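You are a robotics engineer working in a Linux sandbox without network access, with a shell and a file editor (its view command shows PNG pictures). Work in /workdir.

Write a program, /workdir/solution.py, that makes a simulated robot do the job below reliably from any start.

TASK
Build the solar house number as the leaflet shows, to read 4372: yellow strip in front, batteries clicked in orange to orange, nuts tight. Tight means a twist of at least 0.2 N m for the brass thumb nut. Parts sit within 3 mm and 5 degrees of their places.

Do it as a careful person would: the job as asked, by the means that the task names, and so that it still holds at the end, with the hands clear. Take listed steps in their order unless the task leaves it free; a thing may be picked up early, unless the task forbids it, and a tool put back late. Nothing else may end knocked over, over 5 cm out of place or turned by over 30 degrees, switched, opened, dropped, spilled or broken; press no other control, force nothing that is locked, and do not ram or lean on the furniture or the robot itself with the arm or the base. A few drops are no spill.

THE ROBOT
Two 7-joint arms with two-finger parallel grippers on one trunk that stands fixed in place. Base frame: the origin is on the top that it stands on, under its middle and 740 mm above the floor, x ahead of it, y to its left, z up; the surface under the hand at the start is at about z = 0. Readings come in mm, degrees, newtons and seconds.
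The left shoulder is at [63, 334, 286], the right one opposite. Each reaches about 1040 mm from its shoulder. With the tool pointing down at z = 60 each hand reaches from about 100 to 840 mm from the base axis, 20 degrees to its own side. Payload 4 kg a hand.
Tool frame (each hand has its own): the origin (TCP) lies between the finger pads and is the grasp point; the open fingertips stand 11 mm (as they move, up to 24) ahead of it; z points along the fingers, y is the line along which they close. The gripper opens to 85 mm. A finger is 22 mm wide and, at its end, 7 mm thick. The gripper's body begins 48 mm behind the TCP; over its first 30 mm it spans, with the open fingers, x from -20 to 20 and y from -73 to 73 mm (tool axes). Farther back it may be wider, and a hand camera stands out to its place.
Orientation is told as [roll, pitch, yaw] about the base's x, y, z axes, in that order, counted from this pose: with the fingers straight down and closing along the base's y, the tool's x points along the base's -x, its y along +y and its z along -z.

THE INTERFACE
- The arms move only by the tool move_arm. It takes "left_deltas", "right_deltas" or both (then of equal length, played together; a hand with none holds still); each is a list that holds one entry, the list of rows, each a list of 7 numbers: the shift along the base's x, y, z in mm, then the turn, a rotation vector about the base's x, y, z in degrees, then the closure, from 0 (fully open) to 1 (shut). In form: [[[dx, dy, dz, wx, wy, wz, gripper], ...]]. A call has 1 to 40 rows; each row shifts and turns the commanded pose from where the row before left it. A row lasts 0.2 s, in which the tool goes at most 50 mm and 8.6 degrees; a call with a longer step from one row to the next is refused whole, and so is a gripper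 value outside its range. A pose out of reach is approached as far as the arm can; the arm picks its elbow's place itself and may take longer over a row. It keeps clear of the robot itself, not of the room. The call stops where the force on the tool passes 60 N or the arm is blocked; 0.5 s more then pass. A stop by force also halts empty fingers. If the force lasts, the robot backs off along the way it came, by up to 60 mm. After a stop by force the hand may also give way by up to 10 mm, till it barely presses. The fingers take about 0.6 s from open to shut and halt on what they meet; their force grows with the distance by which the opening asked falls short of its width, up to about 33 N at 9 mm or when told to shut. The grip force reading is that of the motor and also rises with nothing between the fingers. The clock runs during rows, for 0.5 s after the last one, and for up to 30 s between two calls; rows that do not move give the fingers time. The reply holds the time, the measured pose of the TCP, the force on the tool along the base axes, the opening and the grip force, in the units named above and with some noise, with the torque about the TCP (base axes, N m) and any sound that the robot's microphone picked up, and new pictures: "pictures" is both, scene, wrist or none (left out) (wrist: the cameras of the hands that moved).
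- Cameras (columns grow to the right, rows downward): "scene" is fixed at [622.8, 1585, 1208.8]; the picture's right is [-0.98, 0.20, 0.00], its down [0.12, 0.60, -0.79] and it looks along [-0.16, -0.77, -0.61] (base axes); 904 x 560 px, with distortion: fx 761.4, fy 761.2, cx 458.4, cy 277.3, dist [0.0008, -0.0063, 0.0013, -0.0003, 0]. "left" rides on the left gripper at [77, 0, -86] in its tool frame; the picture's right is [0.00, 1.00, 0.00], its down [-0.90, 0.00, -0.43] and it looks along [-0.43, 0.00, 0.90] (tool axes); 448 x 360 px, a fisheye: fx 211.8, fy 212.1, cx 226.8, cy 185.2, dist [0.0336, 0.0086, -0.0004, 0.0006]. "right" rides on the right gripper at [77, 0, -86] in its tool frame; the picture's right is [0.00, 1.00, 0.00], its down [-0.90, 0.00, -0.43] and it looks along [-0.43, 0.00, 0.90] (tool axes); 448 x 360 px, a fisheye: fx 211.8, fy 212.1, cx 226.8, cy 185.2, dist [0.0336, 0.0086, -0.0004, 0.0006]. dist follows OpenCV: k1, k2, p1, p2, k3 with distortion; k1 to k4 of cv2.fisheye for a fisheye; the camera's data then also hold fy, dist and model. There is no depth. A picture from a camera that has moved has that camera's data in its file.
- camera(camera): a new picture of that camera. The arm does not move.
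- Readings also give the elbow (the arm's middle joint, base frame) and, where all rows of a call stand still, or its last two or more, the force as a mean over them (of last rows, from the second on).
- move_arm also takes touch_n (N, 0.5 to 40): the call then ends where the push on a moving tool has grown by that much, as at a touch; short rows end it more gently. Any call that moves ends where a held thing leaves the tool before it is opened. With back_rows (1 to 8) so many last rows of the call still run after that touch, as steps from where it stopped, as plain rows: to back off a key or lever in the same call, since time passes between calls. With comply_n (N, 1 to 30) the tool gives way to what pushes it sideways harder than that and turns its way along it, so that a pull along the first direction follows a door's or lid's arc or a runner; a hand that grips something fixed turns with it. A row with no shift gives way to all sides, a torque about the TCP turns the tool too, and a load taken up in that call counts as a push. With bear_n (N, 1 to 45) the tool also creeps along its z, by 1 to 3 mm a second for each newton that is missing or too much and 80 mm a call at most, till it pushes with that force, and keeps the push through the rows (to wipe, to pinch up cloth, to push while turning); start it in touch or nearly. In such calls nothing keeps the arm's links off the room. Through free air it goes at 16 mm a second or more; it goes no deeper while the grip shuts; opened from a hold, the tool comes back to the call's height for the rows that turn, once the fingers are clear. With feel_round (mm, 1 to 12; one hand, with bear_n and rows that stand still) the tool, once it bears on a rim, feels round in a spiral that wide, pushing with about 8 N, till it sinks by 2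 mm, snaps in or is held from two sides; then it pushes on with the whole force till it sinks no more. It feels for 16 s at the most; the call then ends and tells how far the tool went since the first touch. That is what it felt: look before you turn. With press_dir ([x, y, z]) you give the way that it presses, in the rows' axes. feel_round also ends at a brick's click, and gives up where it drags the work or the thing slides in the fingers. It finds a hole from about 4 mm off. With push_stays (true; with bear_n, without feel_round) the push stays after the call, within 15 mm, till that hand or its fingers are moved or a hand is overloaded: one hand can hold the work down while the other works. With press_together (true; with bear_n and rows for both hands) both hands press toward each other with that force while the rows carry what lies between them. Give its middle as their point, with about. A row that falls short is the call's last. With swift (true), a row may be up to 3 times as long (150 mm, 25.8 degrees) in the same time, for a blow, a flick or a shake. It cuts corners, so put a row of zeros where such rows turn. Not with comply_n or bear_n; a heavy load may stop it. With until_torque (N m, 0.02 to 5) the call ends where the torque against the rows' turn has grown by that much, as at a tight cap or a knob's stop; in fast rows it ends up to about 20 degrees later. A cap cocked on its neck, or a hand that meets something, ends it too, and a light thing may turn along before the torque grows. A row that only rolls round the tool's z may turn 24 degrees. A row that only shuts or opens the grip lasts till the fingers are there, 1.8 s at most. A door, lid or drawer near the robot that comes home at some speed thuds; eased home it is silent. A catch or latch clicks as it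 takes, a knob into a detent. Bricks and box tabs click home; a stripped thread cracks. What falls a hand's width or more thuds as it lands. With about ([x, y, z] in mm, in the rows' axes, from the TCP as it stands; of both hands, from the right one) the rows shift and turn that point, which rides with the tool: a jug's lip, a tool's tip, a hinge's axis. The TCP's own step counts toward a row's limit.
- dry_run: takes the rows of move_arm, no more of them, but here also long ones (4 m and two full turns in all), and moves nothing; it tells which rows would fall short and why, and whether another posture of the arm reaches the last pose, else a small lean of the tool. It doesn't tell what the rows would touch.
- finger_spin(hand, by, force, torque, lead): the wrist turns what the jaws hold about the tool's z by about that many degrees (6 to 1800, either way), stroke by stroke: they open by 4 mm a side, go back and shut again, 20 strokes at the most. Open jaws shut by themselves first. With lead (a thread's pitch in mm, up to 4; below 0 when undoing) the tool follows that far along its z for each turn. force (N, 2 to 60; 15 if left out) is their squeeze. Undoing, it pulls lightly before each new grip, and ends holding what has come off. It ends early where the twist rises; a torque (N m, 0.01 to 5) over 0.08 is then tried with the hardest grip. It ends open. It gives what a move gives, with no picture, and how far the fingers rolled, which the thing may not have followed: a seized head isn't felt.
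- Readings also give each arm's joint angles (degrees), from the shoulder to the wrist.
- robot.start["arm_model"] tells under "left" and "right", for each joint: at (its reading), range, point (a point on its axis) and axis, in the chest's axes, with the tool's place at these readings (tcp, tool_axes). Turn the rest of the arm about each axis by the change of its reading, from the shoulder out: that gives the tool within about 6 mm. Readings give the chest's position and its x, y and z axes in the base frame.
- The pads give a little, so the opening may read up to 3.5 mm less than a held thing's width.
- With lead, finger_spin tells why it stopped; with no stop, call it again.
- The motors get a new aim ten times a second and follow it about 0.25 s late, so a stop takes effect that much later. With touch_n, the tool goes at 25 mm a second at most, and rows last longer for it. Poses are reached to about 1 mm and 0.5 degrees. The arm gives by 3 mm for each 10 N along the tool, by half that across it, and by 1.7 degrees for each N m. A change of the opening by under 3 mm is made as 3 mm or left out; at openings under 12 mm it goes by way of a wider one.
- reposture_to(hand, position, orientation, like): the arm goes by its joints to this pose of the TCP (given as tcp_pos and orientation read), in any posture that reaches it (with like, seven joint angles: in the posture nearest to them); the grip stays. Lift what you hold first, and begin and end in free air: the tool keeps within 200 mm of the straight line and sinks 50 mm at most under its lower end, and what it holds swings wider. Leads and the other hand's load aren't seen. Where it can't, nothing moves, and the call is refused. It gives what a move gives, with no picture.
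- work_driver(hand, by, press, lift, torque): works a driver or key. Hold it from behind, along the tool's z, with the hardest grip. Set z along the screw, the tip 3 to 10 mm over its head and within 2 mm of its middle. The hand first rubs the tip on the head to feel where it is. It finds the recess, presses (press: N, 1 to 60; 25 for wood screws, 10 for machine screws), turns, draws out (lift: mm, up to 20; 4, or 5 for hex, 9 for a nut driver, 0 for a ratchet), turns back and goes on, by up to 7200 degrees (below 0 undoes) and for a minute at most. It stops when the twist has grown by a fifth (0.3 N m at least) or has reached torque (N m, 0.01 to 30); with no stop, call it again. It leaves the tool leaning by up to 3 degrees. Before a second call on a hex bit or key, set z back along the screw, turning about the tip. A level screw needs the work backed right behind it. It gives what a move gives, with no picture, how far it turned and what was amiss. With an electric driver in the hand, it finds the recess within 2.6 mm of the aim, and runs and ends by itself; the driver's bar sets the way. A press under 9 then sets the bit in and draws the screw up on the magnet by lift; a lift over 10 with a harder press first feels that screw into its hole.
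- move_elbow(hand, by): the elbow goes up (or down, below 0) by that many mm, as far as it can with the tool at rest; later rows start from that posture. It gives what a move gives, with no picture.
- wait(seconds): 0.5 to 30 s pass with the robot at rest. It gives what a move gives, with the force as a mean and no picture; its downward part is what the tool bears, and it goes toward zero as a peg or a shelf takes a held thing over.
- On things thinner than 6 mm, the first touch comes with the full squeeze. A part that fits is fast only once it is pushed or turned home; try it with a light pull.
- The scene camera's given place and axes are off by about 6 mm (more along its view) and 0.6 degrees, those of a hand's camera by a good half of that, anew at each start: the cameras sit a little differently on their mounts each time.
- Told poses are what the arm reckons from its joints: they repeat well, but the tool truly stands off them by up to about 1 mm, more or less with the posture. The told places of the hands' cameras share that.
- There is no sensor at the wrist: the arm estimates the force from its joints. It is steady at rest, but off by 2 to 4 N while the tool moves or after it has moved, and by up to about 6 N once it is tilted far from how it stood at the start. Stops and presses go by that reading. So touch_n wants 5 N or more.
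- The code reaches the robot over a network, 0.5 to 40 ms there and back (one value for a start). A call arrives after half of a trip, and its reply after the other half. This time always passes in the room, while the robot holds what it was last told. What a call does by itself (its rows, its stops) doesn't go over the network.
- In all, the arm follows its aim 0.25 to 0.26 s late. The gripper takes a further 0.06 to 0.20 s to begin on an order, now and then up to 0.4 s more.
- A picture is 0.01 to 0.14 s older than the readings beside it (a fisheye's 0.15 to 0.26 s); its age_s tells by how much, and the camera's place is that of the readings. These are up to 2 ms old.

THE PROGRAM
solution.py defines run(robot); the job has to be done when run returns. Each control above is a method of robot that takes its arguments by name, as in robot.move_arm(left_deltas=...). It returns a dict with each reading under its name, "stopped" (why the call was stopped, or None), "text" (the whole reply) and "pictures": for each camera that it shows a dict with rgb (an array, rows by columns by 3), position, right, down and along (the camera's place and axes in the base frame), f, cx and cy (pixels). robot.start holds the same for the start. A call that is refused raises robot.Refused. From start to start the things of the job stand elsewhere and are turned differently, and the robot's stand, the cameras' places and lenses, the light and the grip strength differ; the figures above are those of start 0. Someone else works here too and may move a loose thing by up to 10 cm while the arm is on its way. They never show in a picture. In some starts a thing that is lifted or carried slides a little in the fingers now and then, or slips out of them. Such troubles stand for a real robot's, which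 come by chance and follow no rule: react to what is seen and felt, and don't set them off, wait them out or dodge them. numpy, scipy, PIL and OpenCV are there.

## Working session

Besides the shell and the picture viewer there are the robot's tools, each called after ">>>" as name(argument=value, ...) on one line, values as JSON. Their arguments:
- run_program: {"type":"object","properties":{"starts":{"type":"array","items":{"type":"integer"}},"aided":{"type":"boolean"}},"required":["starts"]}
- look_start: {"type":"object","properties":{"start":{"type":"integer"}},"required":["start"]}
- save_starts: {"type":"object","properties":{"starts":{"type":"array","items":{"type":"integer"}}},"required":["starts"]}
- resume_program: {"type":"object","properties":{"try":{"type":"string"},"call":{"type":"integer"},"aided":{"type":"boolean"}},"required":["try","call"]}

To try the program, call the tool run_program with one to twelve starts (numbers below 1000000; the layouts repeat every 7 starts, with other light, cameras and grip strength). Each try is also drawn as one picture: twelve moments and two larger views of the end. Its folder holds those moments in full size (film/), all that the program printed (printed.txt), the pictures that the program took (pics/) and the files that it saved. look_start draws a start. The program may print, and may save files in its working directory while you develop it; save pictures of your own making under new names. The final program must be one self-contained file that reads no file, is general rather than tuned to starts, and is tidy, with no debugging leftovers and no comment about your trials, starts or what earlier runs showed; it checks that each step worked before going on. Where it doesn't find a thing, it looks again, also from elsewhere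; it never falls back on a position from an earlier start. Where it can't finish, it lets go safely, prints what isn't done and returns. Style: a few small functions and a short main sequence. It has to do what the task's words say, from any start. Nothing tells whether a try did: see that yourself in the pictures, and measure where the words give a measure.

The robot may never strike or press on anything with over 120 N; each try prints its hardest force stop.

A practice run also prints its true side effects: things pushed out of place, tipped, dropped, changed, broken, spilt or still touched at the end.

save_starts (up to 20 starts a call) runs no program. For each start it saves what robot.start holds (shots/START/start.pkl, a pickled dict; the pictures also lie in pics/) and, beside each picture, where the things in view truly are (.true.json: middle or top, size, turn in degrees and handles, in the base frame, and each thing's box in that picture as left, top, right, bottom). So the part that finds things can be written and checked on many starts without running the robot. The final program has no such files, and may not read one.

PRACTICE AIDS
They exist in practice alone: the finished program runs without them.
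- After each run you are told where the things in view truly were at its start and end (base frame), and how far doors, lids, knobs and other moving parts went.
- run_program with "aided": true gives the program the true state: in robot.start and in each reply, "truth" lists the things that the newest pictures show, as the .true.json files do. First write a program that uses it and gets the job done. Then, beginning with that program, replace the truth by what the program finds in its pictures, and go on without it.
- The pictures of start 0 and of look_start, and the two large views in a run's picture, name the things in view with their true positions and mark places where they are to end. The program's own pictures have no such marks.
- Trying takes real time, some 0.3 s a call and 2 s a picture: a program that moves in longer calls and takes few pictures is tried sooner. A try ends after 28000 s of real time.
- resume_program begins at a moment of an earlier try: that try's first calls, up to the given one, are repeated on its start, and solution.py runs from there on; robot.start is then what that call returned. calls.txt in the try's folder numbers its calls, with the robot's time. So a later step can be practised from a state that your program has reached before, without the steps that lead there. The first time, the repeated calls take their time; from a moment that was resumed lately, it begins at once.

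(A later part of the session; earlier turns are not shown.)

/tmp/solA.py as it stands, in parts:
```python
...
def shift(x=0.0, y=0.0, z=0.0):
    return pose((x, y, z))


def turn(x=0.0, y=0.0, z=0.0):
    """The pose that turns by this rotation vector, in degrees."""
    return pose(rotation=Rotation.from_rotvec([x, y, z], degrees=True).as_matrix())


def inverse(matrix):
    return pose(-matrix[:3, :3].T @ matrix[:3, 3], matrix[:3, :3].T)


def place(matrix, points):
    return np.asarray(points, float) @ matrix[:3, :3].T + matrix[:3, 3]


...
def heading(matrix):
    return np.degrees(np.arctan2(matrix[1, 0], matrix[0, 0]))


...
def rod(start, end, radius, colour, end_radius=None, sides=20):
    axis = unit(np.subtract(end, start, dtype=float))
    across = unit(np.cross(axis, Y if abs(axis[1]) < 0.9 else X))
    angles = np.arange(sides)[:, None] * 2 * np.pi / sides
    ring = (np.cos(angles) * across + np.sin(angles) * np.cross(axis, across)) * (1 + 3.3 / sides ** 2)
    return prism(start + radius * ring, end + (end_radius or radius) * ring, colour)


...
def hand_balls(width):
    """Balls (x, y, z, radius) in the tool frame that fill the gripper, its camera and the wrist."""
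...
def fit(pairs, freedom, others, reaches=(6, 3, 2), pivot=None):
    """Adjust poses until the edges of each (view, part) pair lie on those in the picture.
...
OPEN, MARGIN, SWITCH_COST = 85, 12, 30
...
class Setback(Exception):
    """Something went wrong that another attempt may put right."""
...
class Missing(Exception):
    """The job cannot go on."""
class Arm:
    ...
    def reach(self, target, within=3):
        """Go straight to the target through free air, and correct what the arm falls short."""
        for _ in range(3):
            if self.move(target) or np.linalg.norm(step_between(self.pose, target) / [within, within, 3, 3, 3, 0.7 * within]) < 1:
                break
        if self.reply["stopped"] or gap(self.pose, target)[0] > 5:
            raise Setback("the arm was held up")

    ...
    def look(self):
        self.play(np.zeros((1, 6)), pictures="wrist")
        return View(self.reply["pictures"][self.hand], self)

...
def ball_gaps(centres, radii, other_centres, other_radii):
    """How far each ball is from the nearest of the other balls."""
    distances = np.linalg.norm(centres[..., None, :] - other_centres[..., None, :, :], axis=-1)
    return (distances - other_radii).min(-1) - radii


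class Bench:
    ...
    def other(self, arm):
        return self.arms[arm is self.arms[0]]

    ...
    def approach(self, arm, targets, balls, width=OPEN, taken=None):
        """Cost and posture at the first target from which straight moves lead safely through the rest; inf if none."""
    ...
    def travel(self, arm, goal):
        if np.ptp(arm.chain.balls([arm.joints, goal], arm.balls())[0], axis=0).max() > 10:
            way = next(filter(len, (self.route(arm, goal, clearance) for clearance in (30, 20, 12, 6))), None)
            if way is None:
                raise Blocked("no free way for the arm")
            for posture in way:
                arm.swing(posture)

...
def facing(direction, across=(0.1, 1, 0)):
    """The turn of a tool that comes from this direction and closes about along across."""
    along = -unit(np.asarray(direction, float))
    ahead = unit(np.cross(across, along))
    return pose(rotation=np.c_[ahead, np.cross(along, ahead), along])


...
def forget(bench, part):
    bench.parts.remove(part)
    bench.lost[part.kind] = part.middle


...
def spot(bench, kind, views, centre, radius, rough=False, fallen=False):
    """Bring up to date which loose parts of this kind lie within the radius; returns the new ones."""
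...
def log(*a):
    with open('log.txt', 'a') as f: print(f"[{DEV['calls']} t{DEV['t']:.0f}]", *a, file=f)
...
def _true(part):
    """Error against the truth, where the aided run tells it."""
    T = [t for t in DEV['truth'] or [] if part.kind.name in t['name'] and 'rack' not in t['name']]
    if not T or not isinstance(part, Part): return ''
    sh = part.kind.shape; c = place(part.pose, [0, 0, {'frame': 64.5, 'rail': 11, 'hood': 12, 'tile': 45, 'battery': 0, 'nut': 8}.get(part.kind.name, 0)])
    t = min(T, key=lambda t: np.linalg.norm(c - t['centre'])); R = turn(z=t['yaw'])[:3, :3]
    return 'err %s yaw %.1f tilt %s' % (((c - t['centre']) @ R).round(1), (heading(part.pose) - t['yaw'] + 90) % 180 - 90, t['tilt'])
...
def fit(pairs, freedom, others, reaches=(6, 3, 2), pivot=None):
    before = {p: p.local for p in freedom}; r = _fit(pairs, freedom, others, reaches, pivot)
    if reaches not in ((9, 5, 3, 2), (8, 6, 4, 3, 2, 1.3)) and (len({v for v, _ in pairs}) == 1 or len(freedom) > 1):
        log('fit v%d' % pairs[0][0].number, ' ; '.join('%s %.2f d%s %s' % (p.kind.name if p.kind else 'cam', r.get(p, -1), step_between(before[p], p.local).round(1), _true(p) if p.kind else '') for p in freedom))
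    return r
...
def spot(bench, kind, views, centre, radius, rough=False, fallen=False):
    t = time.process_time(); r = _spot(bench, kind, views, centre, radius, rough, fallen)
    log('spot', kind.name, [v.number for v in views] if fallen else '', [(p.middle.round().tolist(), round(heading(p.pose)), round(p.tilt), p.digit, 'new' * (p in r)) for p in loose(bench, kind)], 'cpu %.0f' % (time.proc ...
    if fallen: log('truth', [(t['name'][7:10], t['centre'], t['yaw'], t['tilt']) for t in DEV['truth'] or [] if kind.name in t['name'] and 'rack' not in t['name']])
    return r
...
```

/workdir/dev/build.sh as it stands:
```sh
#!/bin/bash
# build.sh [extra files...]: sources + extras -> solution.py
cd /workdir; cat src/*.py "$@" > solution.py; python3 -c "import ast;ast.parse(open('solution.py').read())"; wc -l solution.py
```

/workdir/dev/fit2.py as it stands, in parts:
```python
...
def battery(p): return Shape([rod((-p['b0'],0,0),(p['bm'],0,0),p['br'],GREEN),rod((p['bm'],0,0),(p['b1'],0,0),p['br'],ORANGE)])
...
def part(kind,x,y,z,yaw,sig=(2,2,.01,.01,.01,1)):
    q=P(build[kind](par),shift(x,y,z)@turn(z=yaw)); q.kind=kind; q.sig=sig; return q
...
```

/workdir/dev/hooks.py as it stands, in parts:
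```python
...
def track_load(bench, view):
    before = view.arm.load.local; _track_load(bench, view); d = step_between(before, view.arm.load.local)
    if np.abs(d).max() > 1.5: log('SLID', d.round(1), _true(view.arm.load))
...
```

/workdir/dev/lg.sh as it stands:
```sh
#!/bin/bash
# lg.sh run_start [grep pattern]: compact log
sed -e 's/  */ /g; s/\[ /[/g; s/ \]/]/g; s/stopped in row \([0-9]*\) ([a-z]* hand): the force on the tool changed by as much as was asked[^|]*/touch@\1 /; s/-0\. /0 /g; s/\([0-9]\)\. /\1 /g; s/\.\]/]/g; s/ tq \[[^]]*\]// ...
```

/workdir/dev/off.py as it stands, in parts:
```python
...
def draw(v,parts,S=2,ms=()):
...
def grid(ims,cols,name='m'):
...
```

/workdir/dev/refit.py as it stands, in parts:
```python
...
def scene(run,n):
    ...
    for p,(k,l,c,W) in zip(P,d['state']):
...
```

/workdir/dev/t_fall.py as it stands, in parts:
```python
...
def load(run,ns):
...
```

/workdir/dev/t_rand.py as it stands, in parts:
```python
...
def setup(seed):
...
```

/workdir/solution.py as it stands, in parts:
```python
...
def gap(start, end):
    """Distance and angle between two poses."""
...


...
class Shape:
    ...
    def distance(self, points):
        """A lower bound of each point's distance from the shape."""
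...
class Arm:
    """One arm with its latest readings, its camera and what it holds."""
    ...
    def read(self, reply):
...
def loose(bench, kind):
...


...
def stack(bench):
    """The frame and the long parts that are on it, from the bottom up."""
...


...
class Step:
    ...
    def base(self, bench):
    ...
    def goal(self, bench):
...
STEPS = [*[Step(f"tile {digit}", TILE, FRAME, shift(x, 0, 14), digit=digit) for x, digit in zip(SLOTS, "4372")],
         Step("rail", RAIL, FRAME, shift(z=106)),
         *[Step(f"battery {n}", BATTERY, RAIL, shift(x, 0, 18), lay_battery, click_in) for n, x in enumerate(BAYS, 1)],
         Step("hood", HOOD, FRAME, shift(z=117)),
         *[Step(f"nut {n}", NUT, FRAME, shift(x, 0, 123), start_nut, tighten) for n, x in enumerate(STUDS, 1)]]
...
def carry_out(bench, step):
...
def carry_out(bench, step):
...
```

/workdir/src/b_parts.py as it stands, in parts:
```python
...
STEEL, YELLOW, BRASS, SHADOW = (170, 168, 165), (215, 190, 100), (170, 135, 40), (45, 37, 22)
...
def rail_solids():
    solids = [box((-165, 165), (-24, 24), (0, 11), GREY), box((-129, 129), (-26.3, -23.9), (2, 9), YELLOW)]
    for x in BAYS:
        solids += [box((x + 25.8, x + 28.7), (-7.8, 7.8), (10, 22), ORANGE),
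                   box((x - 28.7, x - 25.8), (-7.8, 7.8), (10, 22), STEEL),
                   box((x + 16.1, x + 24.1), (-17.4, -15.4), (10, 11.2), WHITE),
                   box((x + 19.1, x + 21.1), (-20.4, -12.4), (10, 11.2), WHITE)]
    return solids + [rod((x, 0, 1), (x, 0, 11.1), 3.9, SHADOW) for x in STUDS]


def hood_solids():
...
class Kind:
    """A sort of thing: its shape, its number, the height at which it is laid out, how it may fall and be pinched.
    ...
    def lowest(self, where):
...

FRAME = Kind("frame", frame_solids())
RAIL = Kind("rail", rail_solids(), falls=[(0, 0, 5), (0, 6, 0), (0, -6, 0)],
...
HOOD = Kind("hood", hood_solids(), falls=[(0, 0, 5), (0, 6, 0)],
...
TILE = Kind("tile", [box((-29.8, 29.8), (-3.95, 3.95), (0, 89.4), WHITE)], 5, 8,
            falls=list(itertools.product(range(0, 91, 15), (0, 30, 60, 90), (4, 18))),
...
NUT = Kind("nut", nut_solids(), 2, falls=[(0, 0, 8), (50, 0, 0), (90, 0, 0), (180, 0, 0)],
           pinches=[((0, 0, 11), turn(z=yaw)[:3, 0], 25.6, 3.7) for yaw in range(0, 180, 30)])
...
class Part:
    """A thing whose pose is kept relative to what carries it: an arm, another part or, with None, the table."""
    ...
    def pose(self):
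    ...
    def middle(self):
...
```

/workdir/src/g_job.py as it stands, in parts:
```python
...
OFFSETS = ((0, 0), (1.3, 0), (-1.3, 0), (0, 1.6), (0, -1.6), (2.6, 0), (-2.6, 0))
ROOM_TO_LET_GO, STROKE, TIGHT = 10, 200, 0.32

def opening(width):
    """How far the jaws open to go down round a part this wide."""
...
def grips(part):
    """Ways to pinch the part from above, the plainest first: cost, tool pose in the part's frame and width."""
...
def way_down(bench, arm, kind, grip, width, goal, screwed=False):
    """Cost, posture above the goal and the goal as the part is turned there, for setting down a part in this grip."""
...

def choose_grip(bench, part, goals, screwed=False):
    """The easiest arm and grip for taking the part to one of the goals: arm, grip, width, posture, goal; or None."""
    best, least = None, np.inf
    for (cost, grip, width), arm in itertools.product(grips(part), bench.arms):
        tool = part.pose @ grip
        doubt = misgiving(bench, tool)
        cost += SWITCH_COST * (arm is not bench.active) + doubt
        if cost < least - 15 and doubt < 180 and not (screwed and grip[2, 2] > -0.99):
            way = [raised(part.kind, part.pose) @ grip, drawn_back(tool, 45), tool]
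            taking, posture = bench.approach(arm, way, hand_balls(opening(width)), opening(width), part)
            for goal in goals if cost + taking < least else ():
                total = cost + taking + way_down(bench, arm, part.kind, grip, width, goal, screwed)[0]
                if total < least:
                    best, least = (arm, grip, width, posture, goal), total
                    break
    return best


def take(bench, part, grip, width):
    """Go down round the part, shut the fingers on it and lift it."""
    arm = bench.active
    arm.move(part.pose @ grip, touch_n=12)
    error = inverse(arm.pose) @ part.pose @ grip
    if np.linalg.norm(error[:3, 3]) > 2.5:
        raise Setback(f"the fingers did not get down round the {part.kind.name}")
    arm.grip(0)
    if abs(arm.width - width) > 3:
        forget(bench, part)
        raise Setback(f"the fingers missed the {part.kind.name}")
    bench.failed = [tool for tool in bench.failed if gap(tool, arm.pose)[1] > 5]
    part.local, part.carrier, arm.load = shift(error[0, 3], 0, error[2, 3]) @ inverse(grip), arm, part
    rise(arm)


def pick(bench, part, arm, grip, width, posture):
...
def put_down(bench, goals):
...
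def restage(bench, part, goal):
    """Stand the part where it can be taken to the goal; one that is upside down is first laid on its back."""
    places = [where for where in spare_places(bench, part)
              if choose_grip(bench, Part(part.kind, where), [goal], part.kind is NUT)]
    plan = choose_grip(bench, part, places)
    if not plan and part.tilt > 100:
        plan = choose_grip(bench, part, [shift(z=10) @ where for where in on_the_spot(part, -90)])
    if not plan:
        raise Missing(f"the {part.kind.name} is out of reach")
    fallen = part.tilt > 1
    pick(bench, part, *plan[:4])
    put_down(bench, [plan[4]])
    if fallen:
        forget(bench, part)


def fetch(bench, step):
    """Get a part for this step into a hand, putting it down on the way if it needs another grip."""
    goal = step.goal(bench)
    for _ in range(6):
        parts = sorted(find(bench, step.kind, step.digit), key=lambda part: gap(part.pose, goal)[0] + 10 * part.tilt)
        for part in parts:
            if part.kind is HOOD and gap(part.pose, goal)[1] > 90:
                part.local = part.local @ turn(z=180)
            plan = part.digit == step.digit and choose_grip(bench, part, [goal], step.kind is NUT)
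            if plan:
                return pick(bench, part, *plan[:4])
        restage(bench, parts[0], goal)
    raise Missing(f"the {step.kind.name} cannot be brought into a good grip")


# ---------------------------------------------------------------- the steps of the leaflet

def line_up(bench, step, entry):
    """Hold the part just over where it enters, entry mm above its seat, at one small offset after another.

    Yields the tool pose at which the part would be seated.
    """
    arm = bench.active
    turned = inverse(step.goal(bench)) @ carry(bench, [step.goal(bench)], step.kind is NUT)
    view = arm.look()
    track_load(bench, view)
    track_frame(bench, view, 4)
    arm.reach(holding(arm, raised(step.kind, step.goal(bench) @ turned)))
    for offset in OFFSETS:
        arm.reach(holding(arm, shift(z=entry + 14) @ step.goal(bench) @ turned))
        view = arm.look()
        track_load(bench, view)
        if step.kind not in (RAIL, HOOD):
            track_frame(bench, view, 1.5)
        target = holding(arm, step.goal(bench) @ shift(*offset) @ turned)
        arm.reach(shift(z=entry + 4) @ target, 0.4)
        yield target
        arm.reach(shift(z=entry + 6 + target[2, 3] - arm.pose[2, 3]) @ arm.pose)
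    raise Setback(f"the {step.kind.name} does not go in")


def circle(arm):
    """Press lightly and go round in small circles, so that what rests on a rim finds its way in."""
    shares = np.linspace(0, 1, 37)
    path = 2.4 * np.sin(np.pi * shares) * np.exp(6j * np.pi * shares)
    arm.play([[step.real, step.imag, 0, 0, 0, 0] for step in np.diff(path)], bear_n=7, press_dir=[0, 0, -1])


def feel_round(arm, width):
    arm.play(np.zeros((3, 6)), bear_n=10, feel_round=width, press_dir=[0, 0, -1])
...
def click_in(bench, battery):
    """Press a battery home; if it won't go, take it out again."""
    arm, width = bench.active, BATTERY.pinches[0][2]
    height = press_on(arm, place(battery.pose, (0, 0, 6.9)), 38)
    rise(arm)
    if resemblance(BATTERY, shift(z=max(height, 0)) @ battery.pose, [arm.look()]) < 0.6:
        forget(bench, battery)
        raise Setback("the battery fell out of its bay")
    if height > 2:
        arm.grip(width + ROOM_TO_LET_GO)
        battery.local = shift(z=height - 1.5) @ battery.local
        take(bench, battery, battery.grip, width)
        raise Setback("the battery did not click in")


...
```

View /workdir/v/m.png

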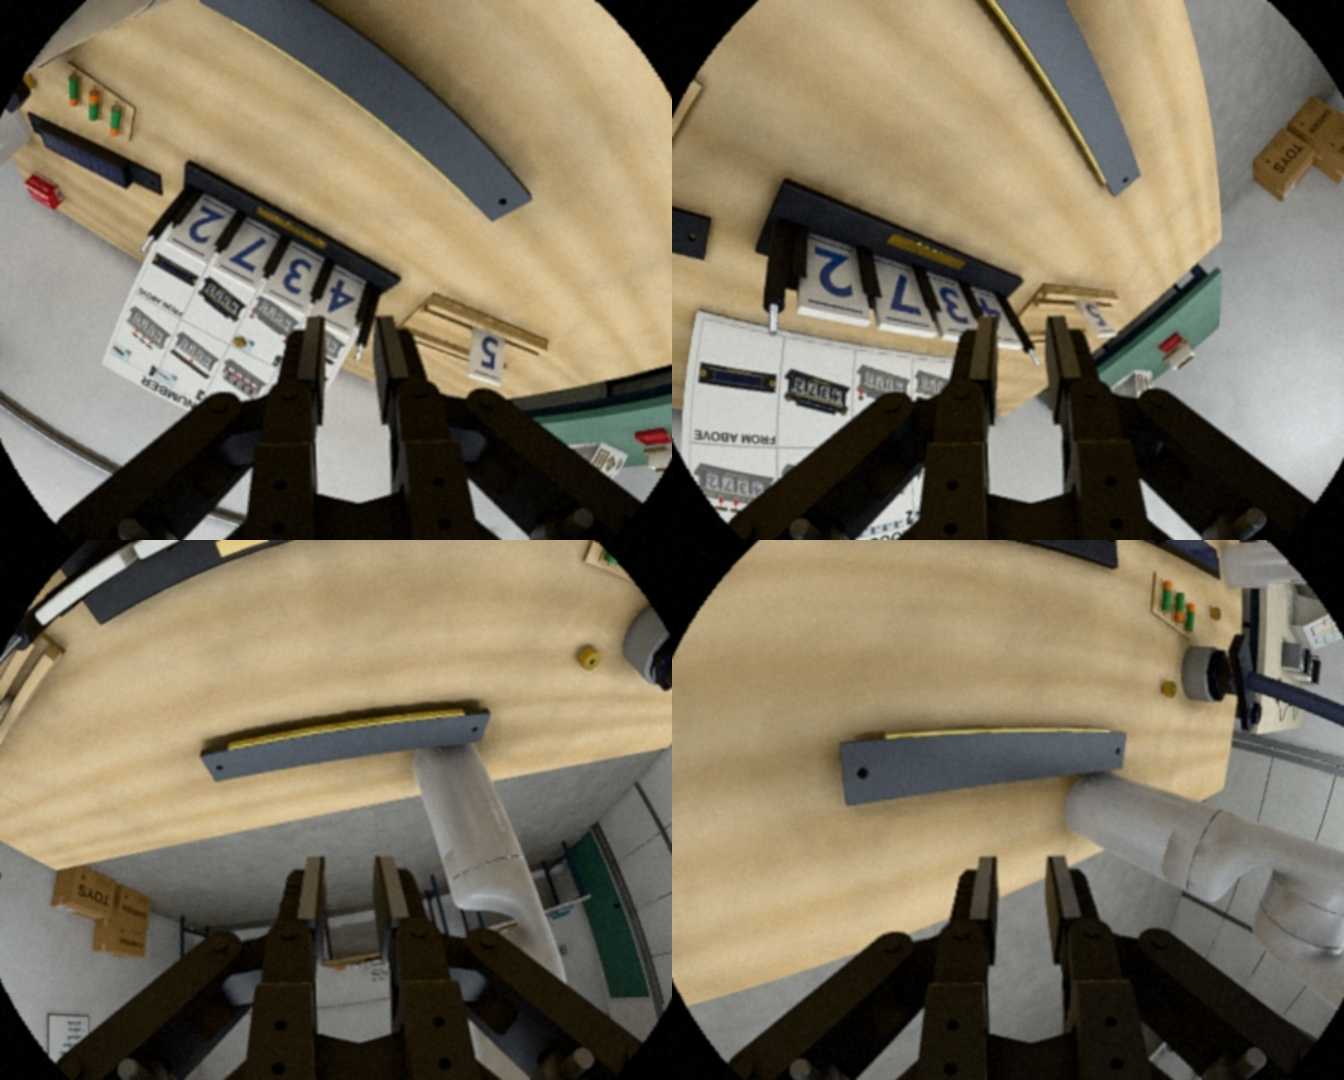

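```bash
cd /workdir; cp -r src /tmp/src_v23; python3 - <<'EOF'
import sys; sys.path.insert(0,'dev'); from ed import *
sub('src/b_parts.py',[
("rod((x, 0, 1), (x, 0, 11.1), 3.9, SHADOW)","rod((x, 0, -0.1), (x, 0, 11.1), 3.9, SHADOW)"),
("""RAIL = Kind("rail", rail_solids(), falls=[(0, 0, 5), (0, 6, 0), (0, -6, 0)],
            pinches=[((x, -1.1, 6), Y, 50.3, 4) for x in (0, -20, 20, -50, 50, -85, 85)])
HOOD = Kind("hood", hood_solids(), falls=[(0, 0, 5), (0, 6, 0)],
            pinches=[((x, 0, 12), Y, 48, 9) for x in (0, -20, 20, -50, 50, -85, 85)])
""","""RAIL = Kind("rail", rail_solids(), falls=[(0, 0, 5), (0, 6, 0), (0, -6, 0), (180, 0, 0), (146, 0, 0), (-146, 0, 0)],
            pinches=[((x, -1.1, 6), Y, 50.3, 4) for x in ALONG])
HOOD = Kind("hood", hood_solids(), falls=[(0, 0, 5), (0, 6, 0), (90, 0, 0), (180, 0, 0)],
            pinches=[((x, 0, 12), across, width, 9) for x in ALONG for across, width in ((Y, 48), (Z, 23.7))])
"""),
('FRAME = Kind("frame"','ALONG = (0, -20, 20, -50, 50, -85, 85)\nFRAME = Kind("frame"')])
sub('src/g_job.py',[
('''def choose_grip(bench, part, goals, screwed=False):''','''def choose_grip(bench, part, goals, screwed=False, arms=None):'''),
('''itertools.product(grips(part), bench.arms):''','''itertools.product(grips(part), arms or bench.arms):'''),
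('''def take(bench, part, grip, width):
    """Go down round the part, shut the fingers on it and lift it."""
    arm = bench.active
''','''def take(bench, arm, part, grip, width):
    """Go down round the part, shut the fingers on it and lift it."""
'''),
('''        forget(bench, part)
        raise Setback(f"the fingers missed''','''        if part.carrier not in bench.arms:
            forget(bench, part)
        raise Setback(f"the fingers missed'''),
('''    take(bench, part, grip, width)
''','''    take(bench, arm, part, grip, width)
'''),
('''take(bench, battery, battery.grip, width)''','''take(bench, arm, battery, battery.grip, width)'''),
('''    """Stand the part where it can be taken to the goal; one that is upside down is first laid on its back."""''',
'''    """Stand the part where it can be taken to the goal, or lay it on its back on the way there; tells whether it could."""'''),
('''    if not plan and part.tilt > 100:
''','''    if not plan and part.tilt > 100 and part.kind not in (RAIL, HOOD):
'''),
('''    if not plan:
        raise Missing(f"the {part.kind.name} is out of reach")
    fallen = part.tilt > 1
    pick(bench, part, *plan[:4])
    put_down(bench, [plan[4]])
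    if fallen:
        forget(bench, part)
''','''    if plan:
        fallen = part.tilt > 1
        pick(bench, part, *plan[:4])
        put_down(bench, [plan[4]])
        if fallen:
            forget(bench, part)
    return bool(plan)


def meeting(bench, giver, taker, options):
    """The first grip in which the taker can get the giver's part from it in mid-air, with a posture for each arm."""
    first, back = inverse(giver.load.local), shift(z=-STAND_OFF)
    for grip, width in options:
        balls, held, costs = hand_balls(opening(width)), hand_balls(giver.width), []
        if ball_gaps(place(grip, balls[:, :3]), balls[:, 3], place(first, held[:, :3]), held[:, 3]).min() > 12:
            for x, spin in itertools.product((340, 420), range(0, 360, 45)):
                where = shift(x, 0, 420) @ facing(giver.chain.shoulder * Y) @ turn(z=spin)
                where = where @ inverse(facing((grip - first)[:3, 2])) @ shift(*-giver.load.kind.middle)
                giving, offered = bench.approach(giver, [where @ first, where @ first @ back], giver.balls())
                taking, ready = bench.approach(taker, [where @ grip @ back, where @ grip], balls)
                costs.append((giving + taking, offered, ready))
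            cost, offered, ready = min(costs, key=lambda option: option[0])
            if cost < np.inf:
                return grip, width, offered, ready
    raise Setback(f"the {giver.load.kind.name} cannot be handed over in this grip")


def hand_over(bench, part, goal):
    """Lift a part that lies wrong side up with one hand, and take it from there with the other."""
    for giver, taker in bench.arms, bench.arms[::-1]:
        plan = choose_grip(bench, part, [part.pose], arms=[giver])
        options = plan and [(grip, width) for _, grip, width in grips(Part(part.kind, goal))
                            if way_down(bench, taker, part.kind, grip, width, goal, part.kind is NUT)[0] < np.inf]
        if options:
            break
    else:
        raise Missing(f"the {part.kind.name} is out of reach")
    pick(bench, part, *plan[:4])
    track_load(bench, giver.look())
    grip, width, offered, ready = meeting(bench, giver, taker, options)
    bench.travel(giver, offered)
    taker.grip(opening(width))
    bench.travel(taker, ready)
    try:
        take(bench, taker, part, grip, width)
    finally:
        bench.active, idle = part.carrier, bench.other(part.carrier)
        idle.load = None
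        idle.grip(OPEN)
        idle.reach(idle.pose @ shift(z=-STAND_OFF))
'''),
('''        restage(bench, parts[0], goal)
    raise''','''        if not restage(bench, parts[0], goal):
            if parts[0].digit != step.digit:
                break
            return hand_over(bench, parts[0], goal)
    raise'''),
("ROOM_TO_LET_GO, STROKE, TIGHT = 10, 200, 0.32","ROOM_TO_LET_GO, STAND_OFF, STROKE, TIGHT = 10, 100, 200, 0.32"),
])
EOF
dev/build.sh dev/hooks.py; cat dev/t_fall2.py; cat dev/t_flip.py; sed -n 1,40p dev/off.py; cat /tmp/m3.txt
```

```text
1639 solution.py
import sys; sys.path.insert(0,'/workdir/dev'); from t_fall import *
class B: pass
for run,kind,where,ns,t in ALL:
    odd=(t['tilt']>5 and kind is not BATTERY) or np.linalg.norm(t['centre'][:2]-where)>8
    if kind.name not in sys.argv[2:] or (sys.argv[1]=='odd')!=odd: continue
    V,P=load(run,ns); b=B(); b.parts=P; b.lost={}; t0=time.time(); F=spot(b,kind,V,where,200,fallen=True)
    print(run[9:],ns[0],t['name'][7:10],t['tilt'],'%.0fs'%(time.time()-t0),' | '.join('%s tilt %.0f %s a%.2f'%((p.middle-t['centre']).round(),p.tilt,p.digit or '',getattr(p,'share',0)) for p in F), 'LOST' if b.lost else '',flush=True)
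"""Planner test for fallen parts: t_flip.py layouts..."""
import sys; sys.path.insert(0,'/workdir/dev'); import t_rand; from t_rand import *
for st in map(int,sys.argv[1:]):
  for name,kname,rot in (('tile 4','TILE',(90,0,0)),('tile 4','TILE',(0,90,0)),('tile 4','TILE',(180,0,0)),('tile 4','TILE',(30,0,0)),('nut 1','NUT',(90,0,0)),('nut 1','NUT',(50,0,0)),('nut 1','NUT',(180,0,0))):
    os.makedirs(f'/tmp/w/f{st}',exist_ok=True); os.chdir(f'/tmp/w/f{st}')
    if os.path.exists('log.txt'): os.remove('log.txt')
    G,r,b=setup(st); globals().update({k:v for k,v in G.items() if not k.startswith('__')}); t=time.time(); s=[s for s in STEPS if s.name==name][0]; g=np.random.default_rng(st)
    P=[p for p in loose(b,s.kind) if p.digit==s.digit]; p=P[0]
    for q in P[1:]: b.parts.remove(q)
    if s.kind is NUT:
        for k,z in ((RAIL,106),(HOOD,117)): q=loose(b,k)[0]; b.bare.append(Part(k,q.pose)); q.carrier=b.frame; q.local=shift(z=z)
    b.bare.append(Part(p.kind,p.pose)); c=place(p.pose,(0,75*(s.kind is TILE and rot[0]!=30),0)); w=turn(z=g.uniform(0,360) if rot[0]!=30 else heading(p.pose))@turn(*rot)@shift(*-p.kind.middle); p.local=shift(c[0],c[1],-p.kind.lowest(w))@w
    out='ok'
    try: carry_out(b,s)
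    except Missing as e: out='MISSING %s'%e
    L=open('log.txt').read().split('\n'); print(st,name,rot,c[:2].round(),out,'cpu %.0f'%(time.time()-t),' '.join(re.sub(r'pick (\w)\w+ (\w)\w+ lean ',r'\1\2',l.split('] ',1)[1]).split(' [')[0].replace('SETBACK','!') for l in L if 'pick' in l or 'SETBACK' in l),flush=True)
"""Offline loader: exec the sources, load saved views."""
import sys,pickle,glob,time,json,os
for _f in sorted(glob.glob('/workdir/src/*.py')): exec(compile(open(_f).read(),_f,'exec'))
np.set_printoptions(precision=2,suppress=True,linewidth=200)
class OffArm:
    def __init__(s,hand,mount): s.hand=hand; s.camera=Part(None,mount,s); s.load=s.kind=None
def loadrun(run,numbers=None):
    arms={}; V=[]
    for f in sorted(glob.glob(f'/workdir/runs/{run}/v*.pkl')):
        n=int(f[-7:-4])
        if numbers is not None and n not in numbers: continue
        d=pickle.load(open(f,'rb')); a=arms.setdefault(d['hand'],OffArm(d['hand'],d['mount'])); a.pose,a.width=d['tool'],d['w']
        v=View(d['pic'],a); v.d=d; v.n=n; V.append(v)
    return V,arms
def truth(start):
    out={}
    for f in sorted(glob.glob(f'/workdir/shots/*/pics/*.true.json')):
        if int(f.split('/')[3])%7!=start%7: continue
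        for t in json.load(open(f))['things']:
            L=out.setdefault(t['name'],[])
            if not any(np.hypot(*(u[:2,3]-t['centre'][:2]))<10 for u in L): L.append(shift(*t['centre'][:2])@turn(z=t['yaw']))
    return out
NAMES=dict(frame='frame',rail='rail',hood='hood',tile='tile$',battery='battery',nut='nut',leaflet='leaflet')
def true_of(start,kind):
    import re
    return [T for n,L in truth(start).items() if re.search(NAMES[kind.name],n) for T in L]
def draw(v,parts,S=2,ms=()):
    im=cv2.resize(np.clip(v.image[:,:,::-1],0,255).astype(np.uint8),None,fx=S,fy=S,interpolation=cv2.INTER_CUBIC)
    for p in parts:
        sh,T=v.body(p); o=place(inverse(T),v.camera[:3,3]); fa=sh.normals@o>sh.offsets
        E=sh.edges[fa[sh.edges[:,2]]!=fa[sh.edges[:,3]]]; C=place(T,sh.corners); t=np.linspace(0,1,12)[:,None]
        for e in E: cv2.polylines(im,[np.int32(np.clip((v.pixels(C[e[0]]*(1-t)+C[e[1]]*t)+.5)*S-.5,-1e4,1e4)*16)],False,(0,255,0),1,cv2.LINE_AA,4)
    for m in ms:
        for u,w in zip(m[1],m[3]): cv2.circle(im,tuple(np.int32(((u+.5)*S-.5)*16)),20,(0,0,255) if w>0 else (255,0,0),-1,cv2.LINE_AA,4)
    return im
def grid(ims,cols,name='m'):
    ims=list(ims); ims+=[ims[0]*0]*(-len(ims)%cols)
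    cv2.imwrite(f'/workdir/v/{name}.png',np.vstack([np.hstack(ims[i:i+cols]) for i in range(0,len(ims),cols)]))
2 nut 1 0 0 10.0 10.0 0 20.0 10.0 0 0 0 20.0 0 cpu 102
```

```bash
cd /workdir; export OMP_NUM_THREADS=1 OPENBLAS_NUM_THREADS=1; dev/lg.sh 019_start1 "spot rail|truth|SETBACK|pick rail" 200 | head; cat > /tmp/t1.py <<'EOF'
import sys; sys.path.insert(0,'/workdir/dev'); from refit import *
class B: pass
ims=[]
for run,ns,c in [('024_start42',(27,28,29,30),(260,303,0)),('024_start42',(31,32,33,34),(260,303,0))]:
    V=[scene(run,n)[0] for n in ns]; P=scene(run,ns[-1])[1]; b=B(); b.parts=P; b.lost={}; t=time.time()
    F=spot(b,RAIL,V,np.array(c,float),200,fallen=True); print([(p.middle.round(1),round(heading(p.pose),1),round(p.tilt,1),RAIL.lowest(p.pose).round(1),[round(fit([(v,p)],{p:(.01,0,0,0,0,0)},P,(2,))[p],2) for v in V]) for p in F],'%.0f s'%(time.time()-t))
    ims+=[draw(v,F,1) for v in V]
grid(ims,4)
EOF
python3 /tmp/t1.py
```

```text
[22 t44] spot rail [([264.0, 360.0], -128, None)]
[106 t197] pick rail right lean 10 [75 58 0 35 4 78 -24]
[118 t220] SETBACK the rail slipped out of the fingers
[121 t225] spot rail [([260.0, 358.0], -125, None)]
[121 t225] pick rail right lean 10 [75 57 0 37 4 77 -21]
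[166 t286] SETBACK the arm was held up
[176 t295] SETBACK the arm was held up
[186 t307] SETBACK the arm was held up
[212 t347] SETBACK the arm was held up
[220 t355] SETBACK the arm was held up
[(array([207.7, 358.2,  11.3]), np.float64(-139.4), np.float64(179.6), np.float64(0.1), [np.float64(0.95), np.float64(0.82), np.float64(0.7), np.float64(0.97)])] 15 s
[(array([207.4, 358.3,  11.2]), np.float64(-139.4), np.float64(178.7), np.float64(-0.2), [np.float64(0.95), np.float64(0.72), np.float64(0.71), np.float64(0.72)])] 16 s
```

```bash
cd /workdir; export OMP_NUM_THREADS=1 OPENBLAS_NUM_THREADS=1; cat > dev/t_hand.py <<'EOF'
"""Planner test for overturned long parts: t_hand.py N layouts..."""
import sys; sys.path.insert(0,'/workdir/dev'); import t_rand; from t_rand import *
import numpy as np
def pts(p,G): return G['place'](p.pose,np.stack(np.meshgrid(*[np.linspace(*p.kind.shape.bounds[:,i],n) for i,n in enumerate((23,5,2))]),-1).reshape(-1,3))
for st in map(int,sys.argv[2:]):
  os.makedirs(f'/tmp/w/h{st}',exist_ok=True); os.chdir(f'/tmp/w/h{st}')
  for name,rot in (('rail',180),('rail',146),('hood',180),('hood',90)):
    res=[]; t=time.time()
    for n in range(int(sys.argv[1])):
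        G,r,b=setup(st); globals().update({k:v for k,v in G.items() if not k.startswith('__')}); g=np.random.default_rng([st,n,rot])
        if os.path.exists('log.txt'): os.remove('log.txt')
        tk=G['take']
        def ftake(bench,arm,part,grip,width):
            g0=Arm.grip; Arm.grip=lambda s,w:g0(s,w or width)
            try: tk(bench,arm,part,grip,width)
            finally: Arm.grip=g0
        G['take']=ftake
        for s in STEPS:
            p=min([p for p in loose(b,s.kind) if p.digit==s.digit],key=lambda p:gap(p.pose,s.goal(b))[0]); b.bare.append(Part(p.kind,p.pose))
            if s.name==name: break
            p.carrier,p.local=s.base(b),s.seat
        k=p.local
        for _ in range(300):
            w=shift(*g.normal(size=2)*45)@k@turn(z=g.normal()*10)@turn(x=rot*g.choice([-1,1]))@shift(*-p.kind.middle); p.local=shift(z=-p.kind.lowest(w))@w
            if all(o.kind.shape.distance(place(inverse(o.pose),pts(p,G))).min()>5 for o in b.parts if o is not p): break
        where=p.middle[:2].round().astype(int).tolist()
        try: carry_out(b,s); ok=''
        except Missing as e: ok='FAIL %s %s'%(where,e)
        L=open('log.txt').read().split('\n'); res.append(ok or '.'.join(l.split('pick ')[1].split()[1][0]+l.split('lean ')[1].split()[0] for l in L if ' pick ' in l)+'!'*sum('SETBACK' in l for l in L))
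    print(st,name,rot,' '.join(res),'cpu %.0f'%(time.time()-t),flush=True)
EOF
cp solution.py /tmp/solB.py; SOL=/tmp/solB.py timeout 500 python3 dev/t_hand.py 2 0 1 2 3; cat /tmp/w/h0/log.txt | cut -c1-200
```

```text
0 rail 180 l0 l0 cpu 22
0 rail 146 FAIL [230, 314] the rail is out of reach FAIL [316, 348] the rail is out of reach cpu 27
0 hood 180 l0 l0 cpu 37
0 hood 90 r10 l0 cpu 44
1 rail 180 l10 l10 cpu 37
1 rail 146 FAIL [218, 352] the rail is out of reach FAIL [284, 403] the rail is out of reach cpu 38
1 hood 180 l0 l0 cpu 52
1 hood 90 l0 l0 cpu 47
2 rail 180 l10 l20 cpu 48
2 rail 146 FAIL [119, 80] the rail is out of reach FAIL [119, 99] the rail is out of reach cpu 28
2 hood 180 l10 l10 cpu 46
2 hood 90 l10 l10 cpu 25
3 rail 180 l32 l32 cpu 18
3 rail 146 FAIL [186, 297] the rail is out of reach FAIL [167, 332] the rail is out of reach cpu 12
[2 t2] ===== hood
[2 t2] pick hood left lean 0 [  74.   24.    0.   94.   -0.   61. -135.]
[3 t2] route right [ 46.  20.  -0.  76.   0.  85. 134.] -> [ -0. -15.   0.  97.   0.  99.   0.] c 30 vias 0 cpu 0.1
[6 t11] route left [  33.   22.   75.   74.  -21.   99. -142.] -> [  74.   24.    0.   94.   -0.   61. -135.] c 30 vias 0 cpu 0.1
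[12 t20] route left [  74.   24.    0.   94.   -0.   61. -135.] -> [ 63. -22.  11. 134.  51.   4. -76.] c 30 vias 0 cpu 0.1
[14 t24] route right [ -0. -15.   0.  97.   0.  99.   0.] -> [ 70. -41.   0. 139.  44.  25. 103.] c 30 vias 1 cpu 0.1
[21 t34] route left [ 77. -41.   8. 131.  42.  31. -69.] -> [-110.    9.    0.   74.   -0.   97.    0.] c 30 vias 0 cpu 0.1
[25 t46] route right [ 32. -21. -15. 141.  51. -10.  99.] -> [47. 55. -0. 38.  0. 86.  1.] c 30 vias 1 cpu 0.4
```

```bash
cd /workdir; cat > /tmp/o.py <<'EOF'

NSTEPS = 1
_restore = restore
def restore(robot):
    b = _restore(robot); b.lost[RAIL] = np.array([215., 350, 0]); b.bare = [Part(RAIL, shift(260, 303) @ turn(z=-137))]; return b
_take5 = take
def take(bench, arm, part, grip, width):
    log('take', arm.hand, 'x %.0f' % grip[0, 3], arm.joints.round(), arm.pose[:3, 3]); _take5(bench, arm, part, grip, width); log('took', arm.width, arm.force, _true(part))
EOF
python3 dev/mkresume.py 024_start42 30 "rail" /tmp/o.py; cat /tmp/m3.txt
```

```text
1675 solution.py
call ['133'] t 242.5
2 nut 1 0 0 10.0 10.0 0 20.0 10.0 0 0 0 20.0 0 cpu 102
2 nut 2 32.0 32.0 32.0 20.0 10.0 32.0 32.0 32.0 10.0 20.0 32.0 32.0 cpu 346
5 nut 1 0 0 0 0 0 0 0 0 0 0 0 0 cpu 48
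5 nut 2 0 0 0 0 0 0 0 0 0 0 0 0 cpu 48
6 nut 1 0 0 0 0 0 0 0 0 0 0 0 0 cpu 46
```

>>> resume_program(try="024_start42", call=133, aided=true)

```text
start 42: the program ran to its end; ended at 690 s after 162 calls; force stops 0; side effects: none; picture: runs/026_start42/film.png
truly, at the start (base frame, mm): house number frame middle [395.0, 189.0, 65.0], turned -132.0 degrees; number four tile middle [659.0, 382.0, 53.0], turned -119.0 degrees; number three tile middle [545.0, 403.0, 53.0], turned -119.0 degrees; number seven tile middle [699.0, 452.0, 53.0], turned -119.0 degrees; number two tile middle [622.0, 539.0, 53.0], turned -119.0 degrees; lamp rail middle [260.0, 303.0, 11.0], turned -137.0 degrees; solar panel hood middle [186.0, -129.0, 12.0], turned -129.0 degrees; solar light battery middle [166.0, 15.0, 13.0], turned -55.0 degrees; solar light battery middle [132.0, -10.0, 13.0], turned 125.0 degrees; solar light battery middle [97.0, -34.0, 13.0], turned -55.0 degrees; brass thumb nut middle [50.0, 100.0, 8.0], turned -116.0 degrees; brass thumb nut middle [33.0, -153.0, 8.0], turned -134.0 degrees; leaflet middle [581.0, 19.0, 133.0], turned -134.0 degrees; number five tile middle [583.0, 471.0, 53.0], turned -119.0 degrees; cell rest middle [132.0, -10.0, 4.0], turned -145.0 degrees; grooved tile rack middle [632.0, 444.0, 11.0], turned -119.0 degrees
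truly, at the end (base frame, mm): house number frame middle [395.0, 189.0, 65.0], turned -132.0 degrees; number four tile middle [463.0, 265.0, 59.0], turned -132.0 degrees; number three tile middle [418.0, 215.0, 59.0], turned -132.0 degrees; number seven tile middle [372.0, 164.0, 59.0], turned -132.0 degrees; number two tile middle [326.0, 114.0, 59.0], turned -132.0 degrees; lamp rail middle [394.0, 191.0, 117.0], turned -132.0 degrees; solar panel hood middle [186.0, -129.0, 12.0], turned -129.0 degrees; solar light battery middle [166.0, 15.0, 13.0], turned -55.0 degrees; solar light battery middle [132.0, -10.0, 13.0], turned 125.0 degrees; solar light battery middle [97.0, -34.0, 13.0], turned -55.0 degrees; brass thumb nut middle [50.0, 100.0, 8.0], turned -116.0 degrees; brass thumb nut middle [33.0, -153.0, 8.0], turned -134.0 degrees; leaflet middle [581.0, 19.0, 133.0], turned -134.0 degrees; number five tile middle [583.0, 471.0, 53.0], turned -119.0 degrees; cell rest middle [132.0, -10.0, 4.0], turned -145.0 degrees; grooved tile rack middle [632.0, 444.0, 11.0], turned -119.0 degrees
```

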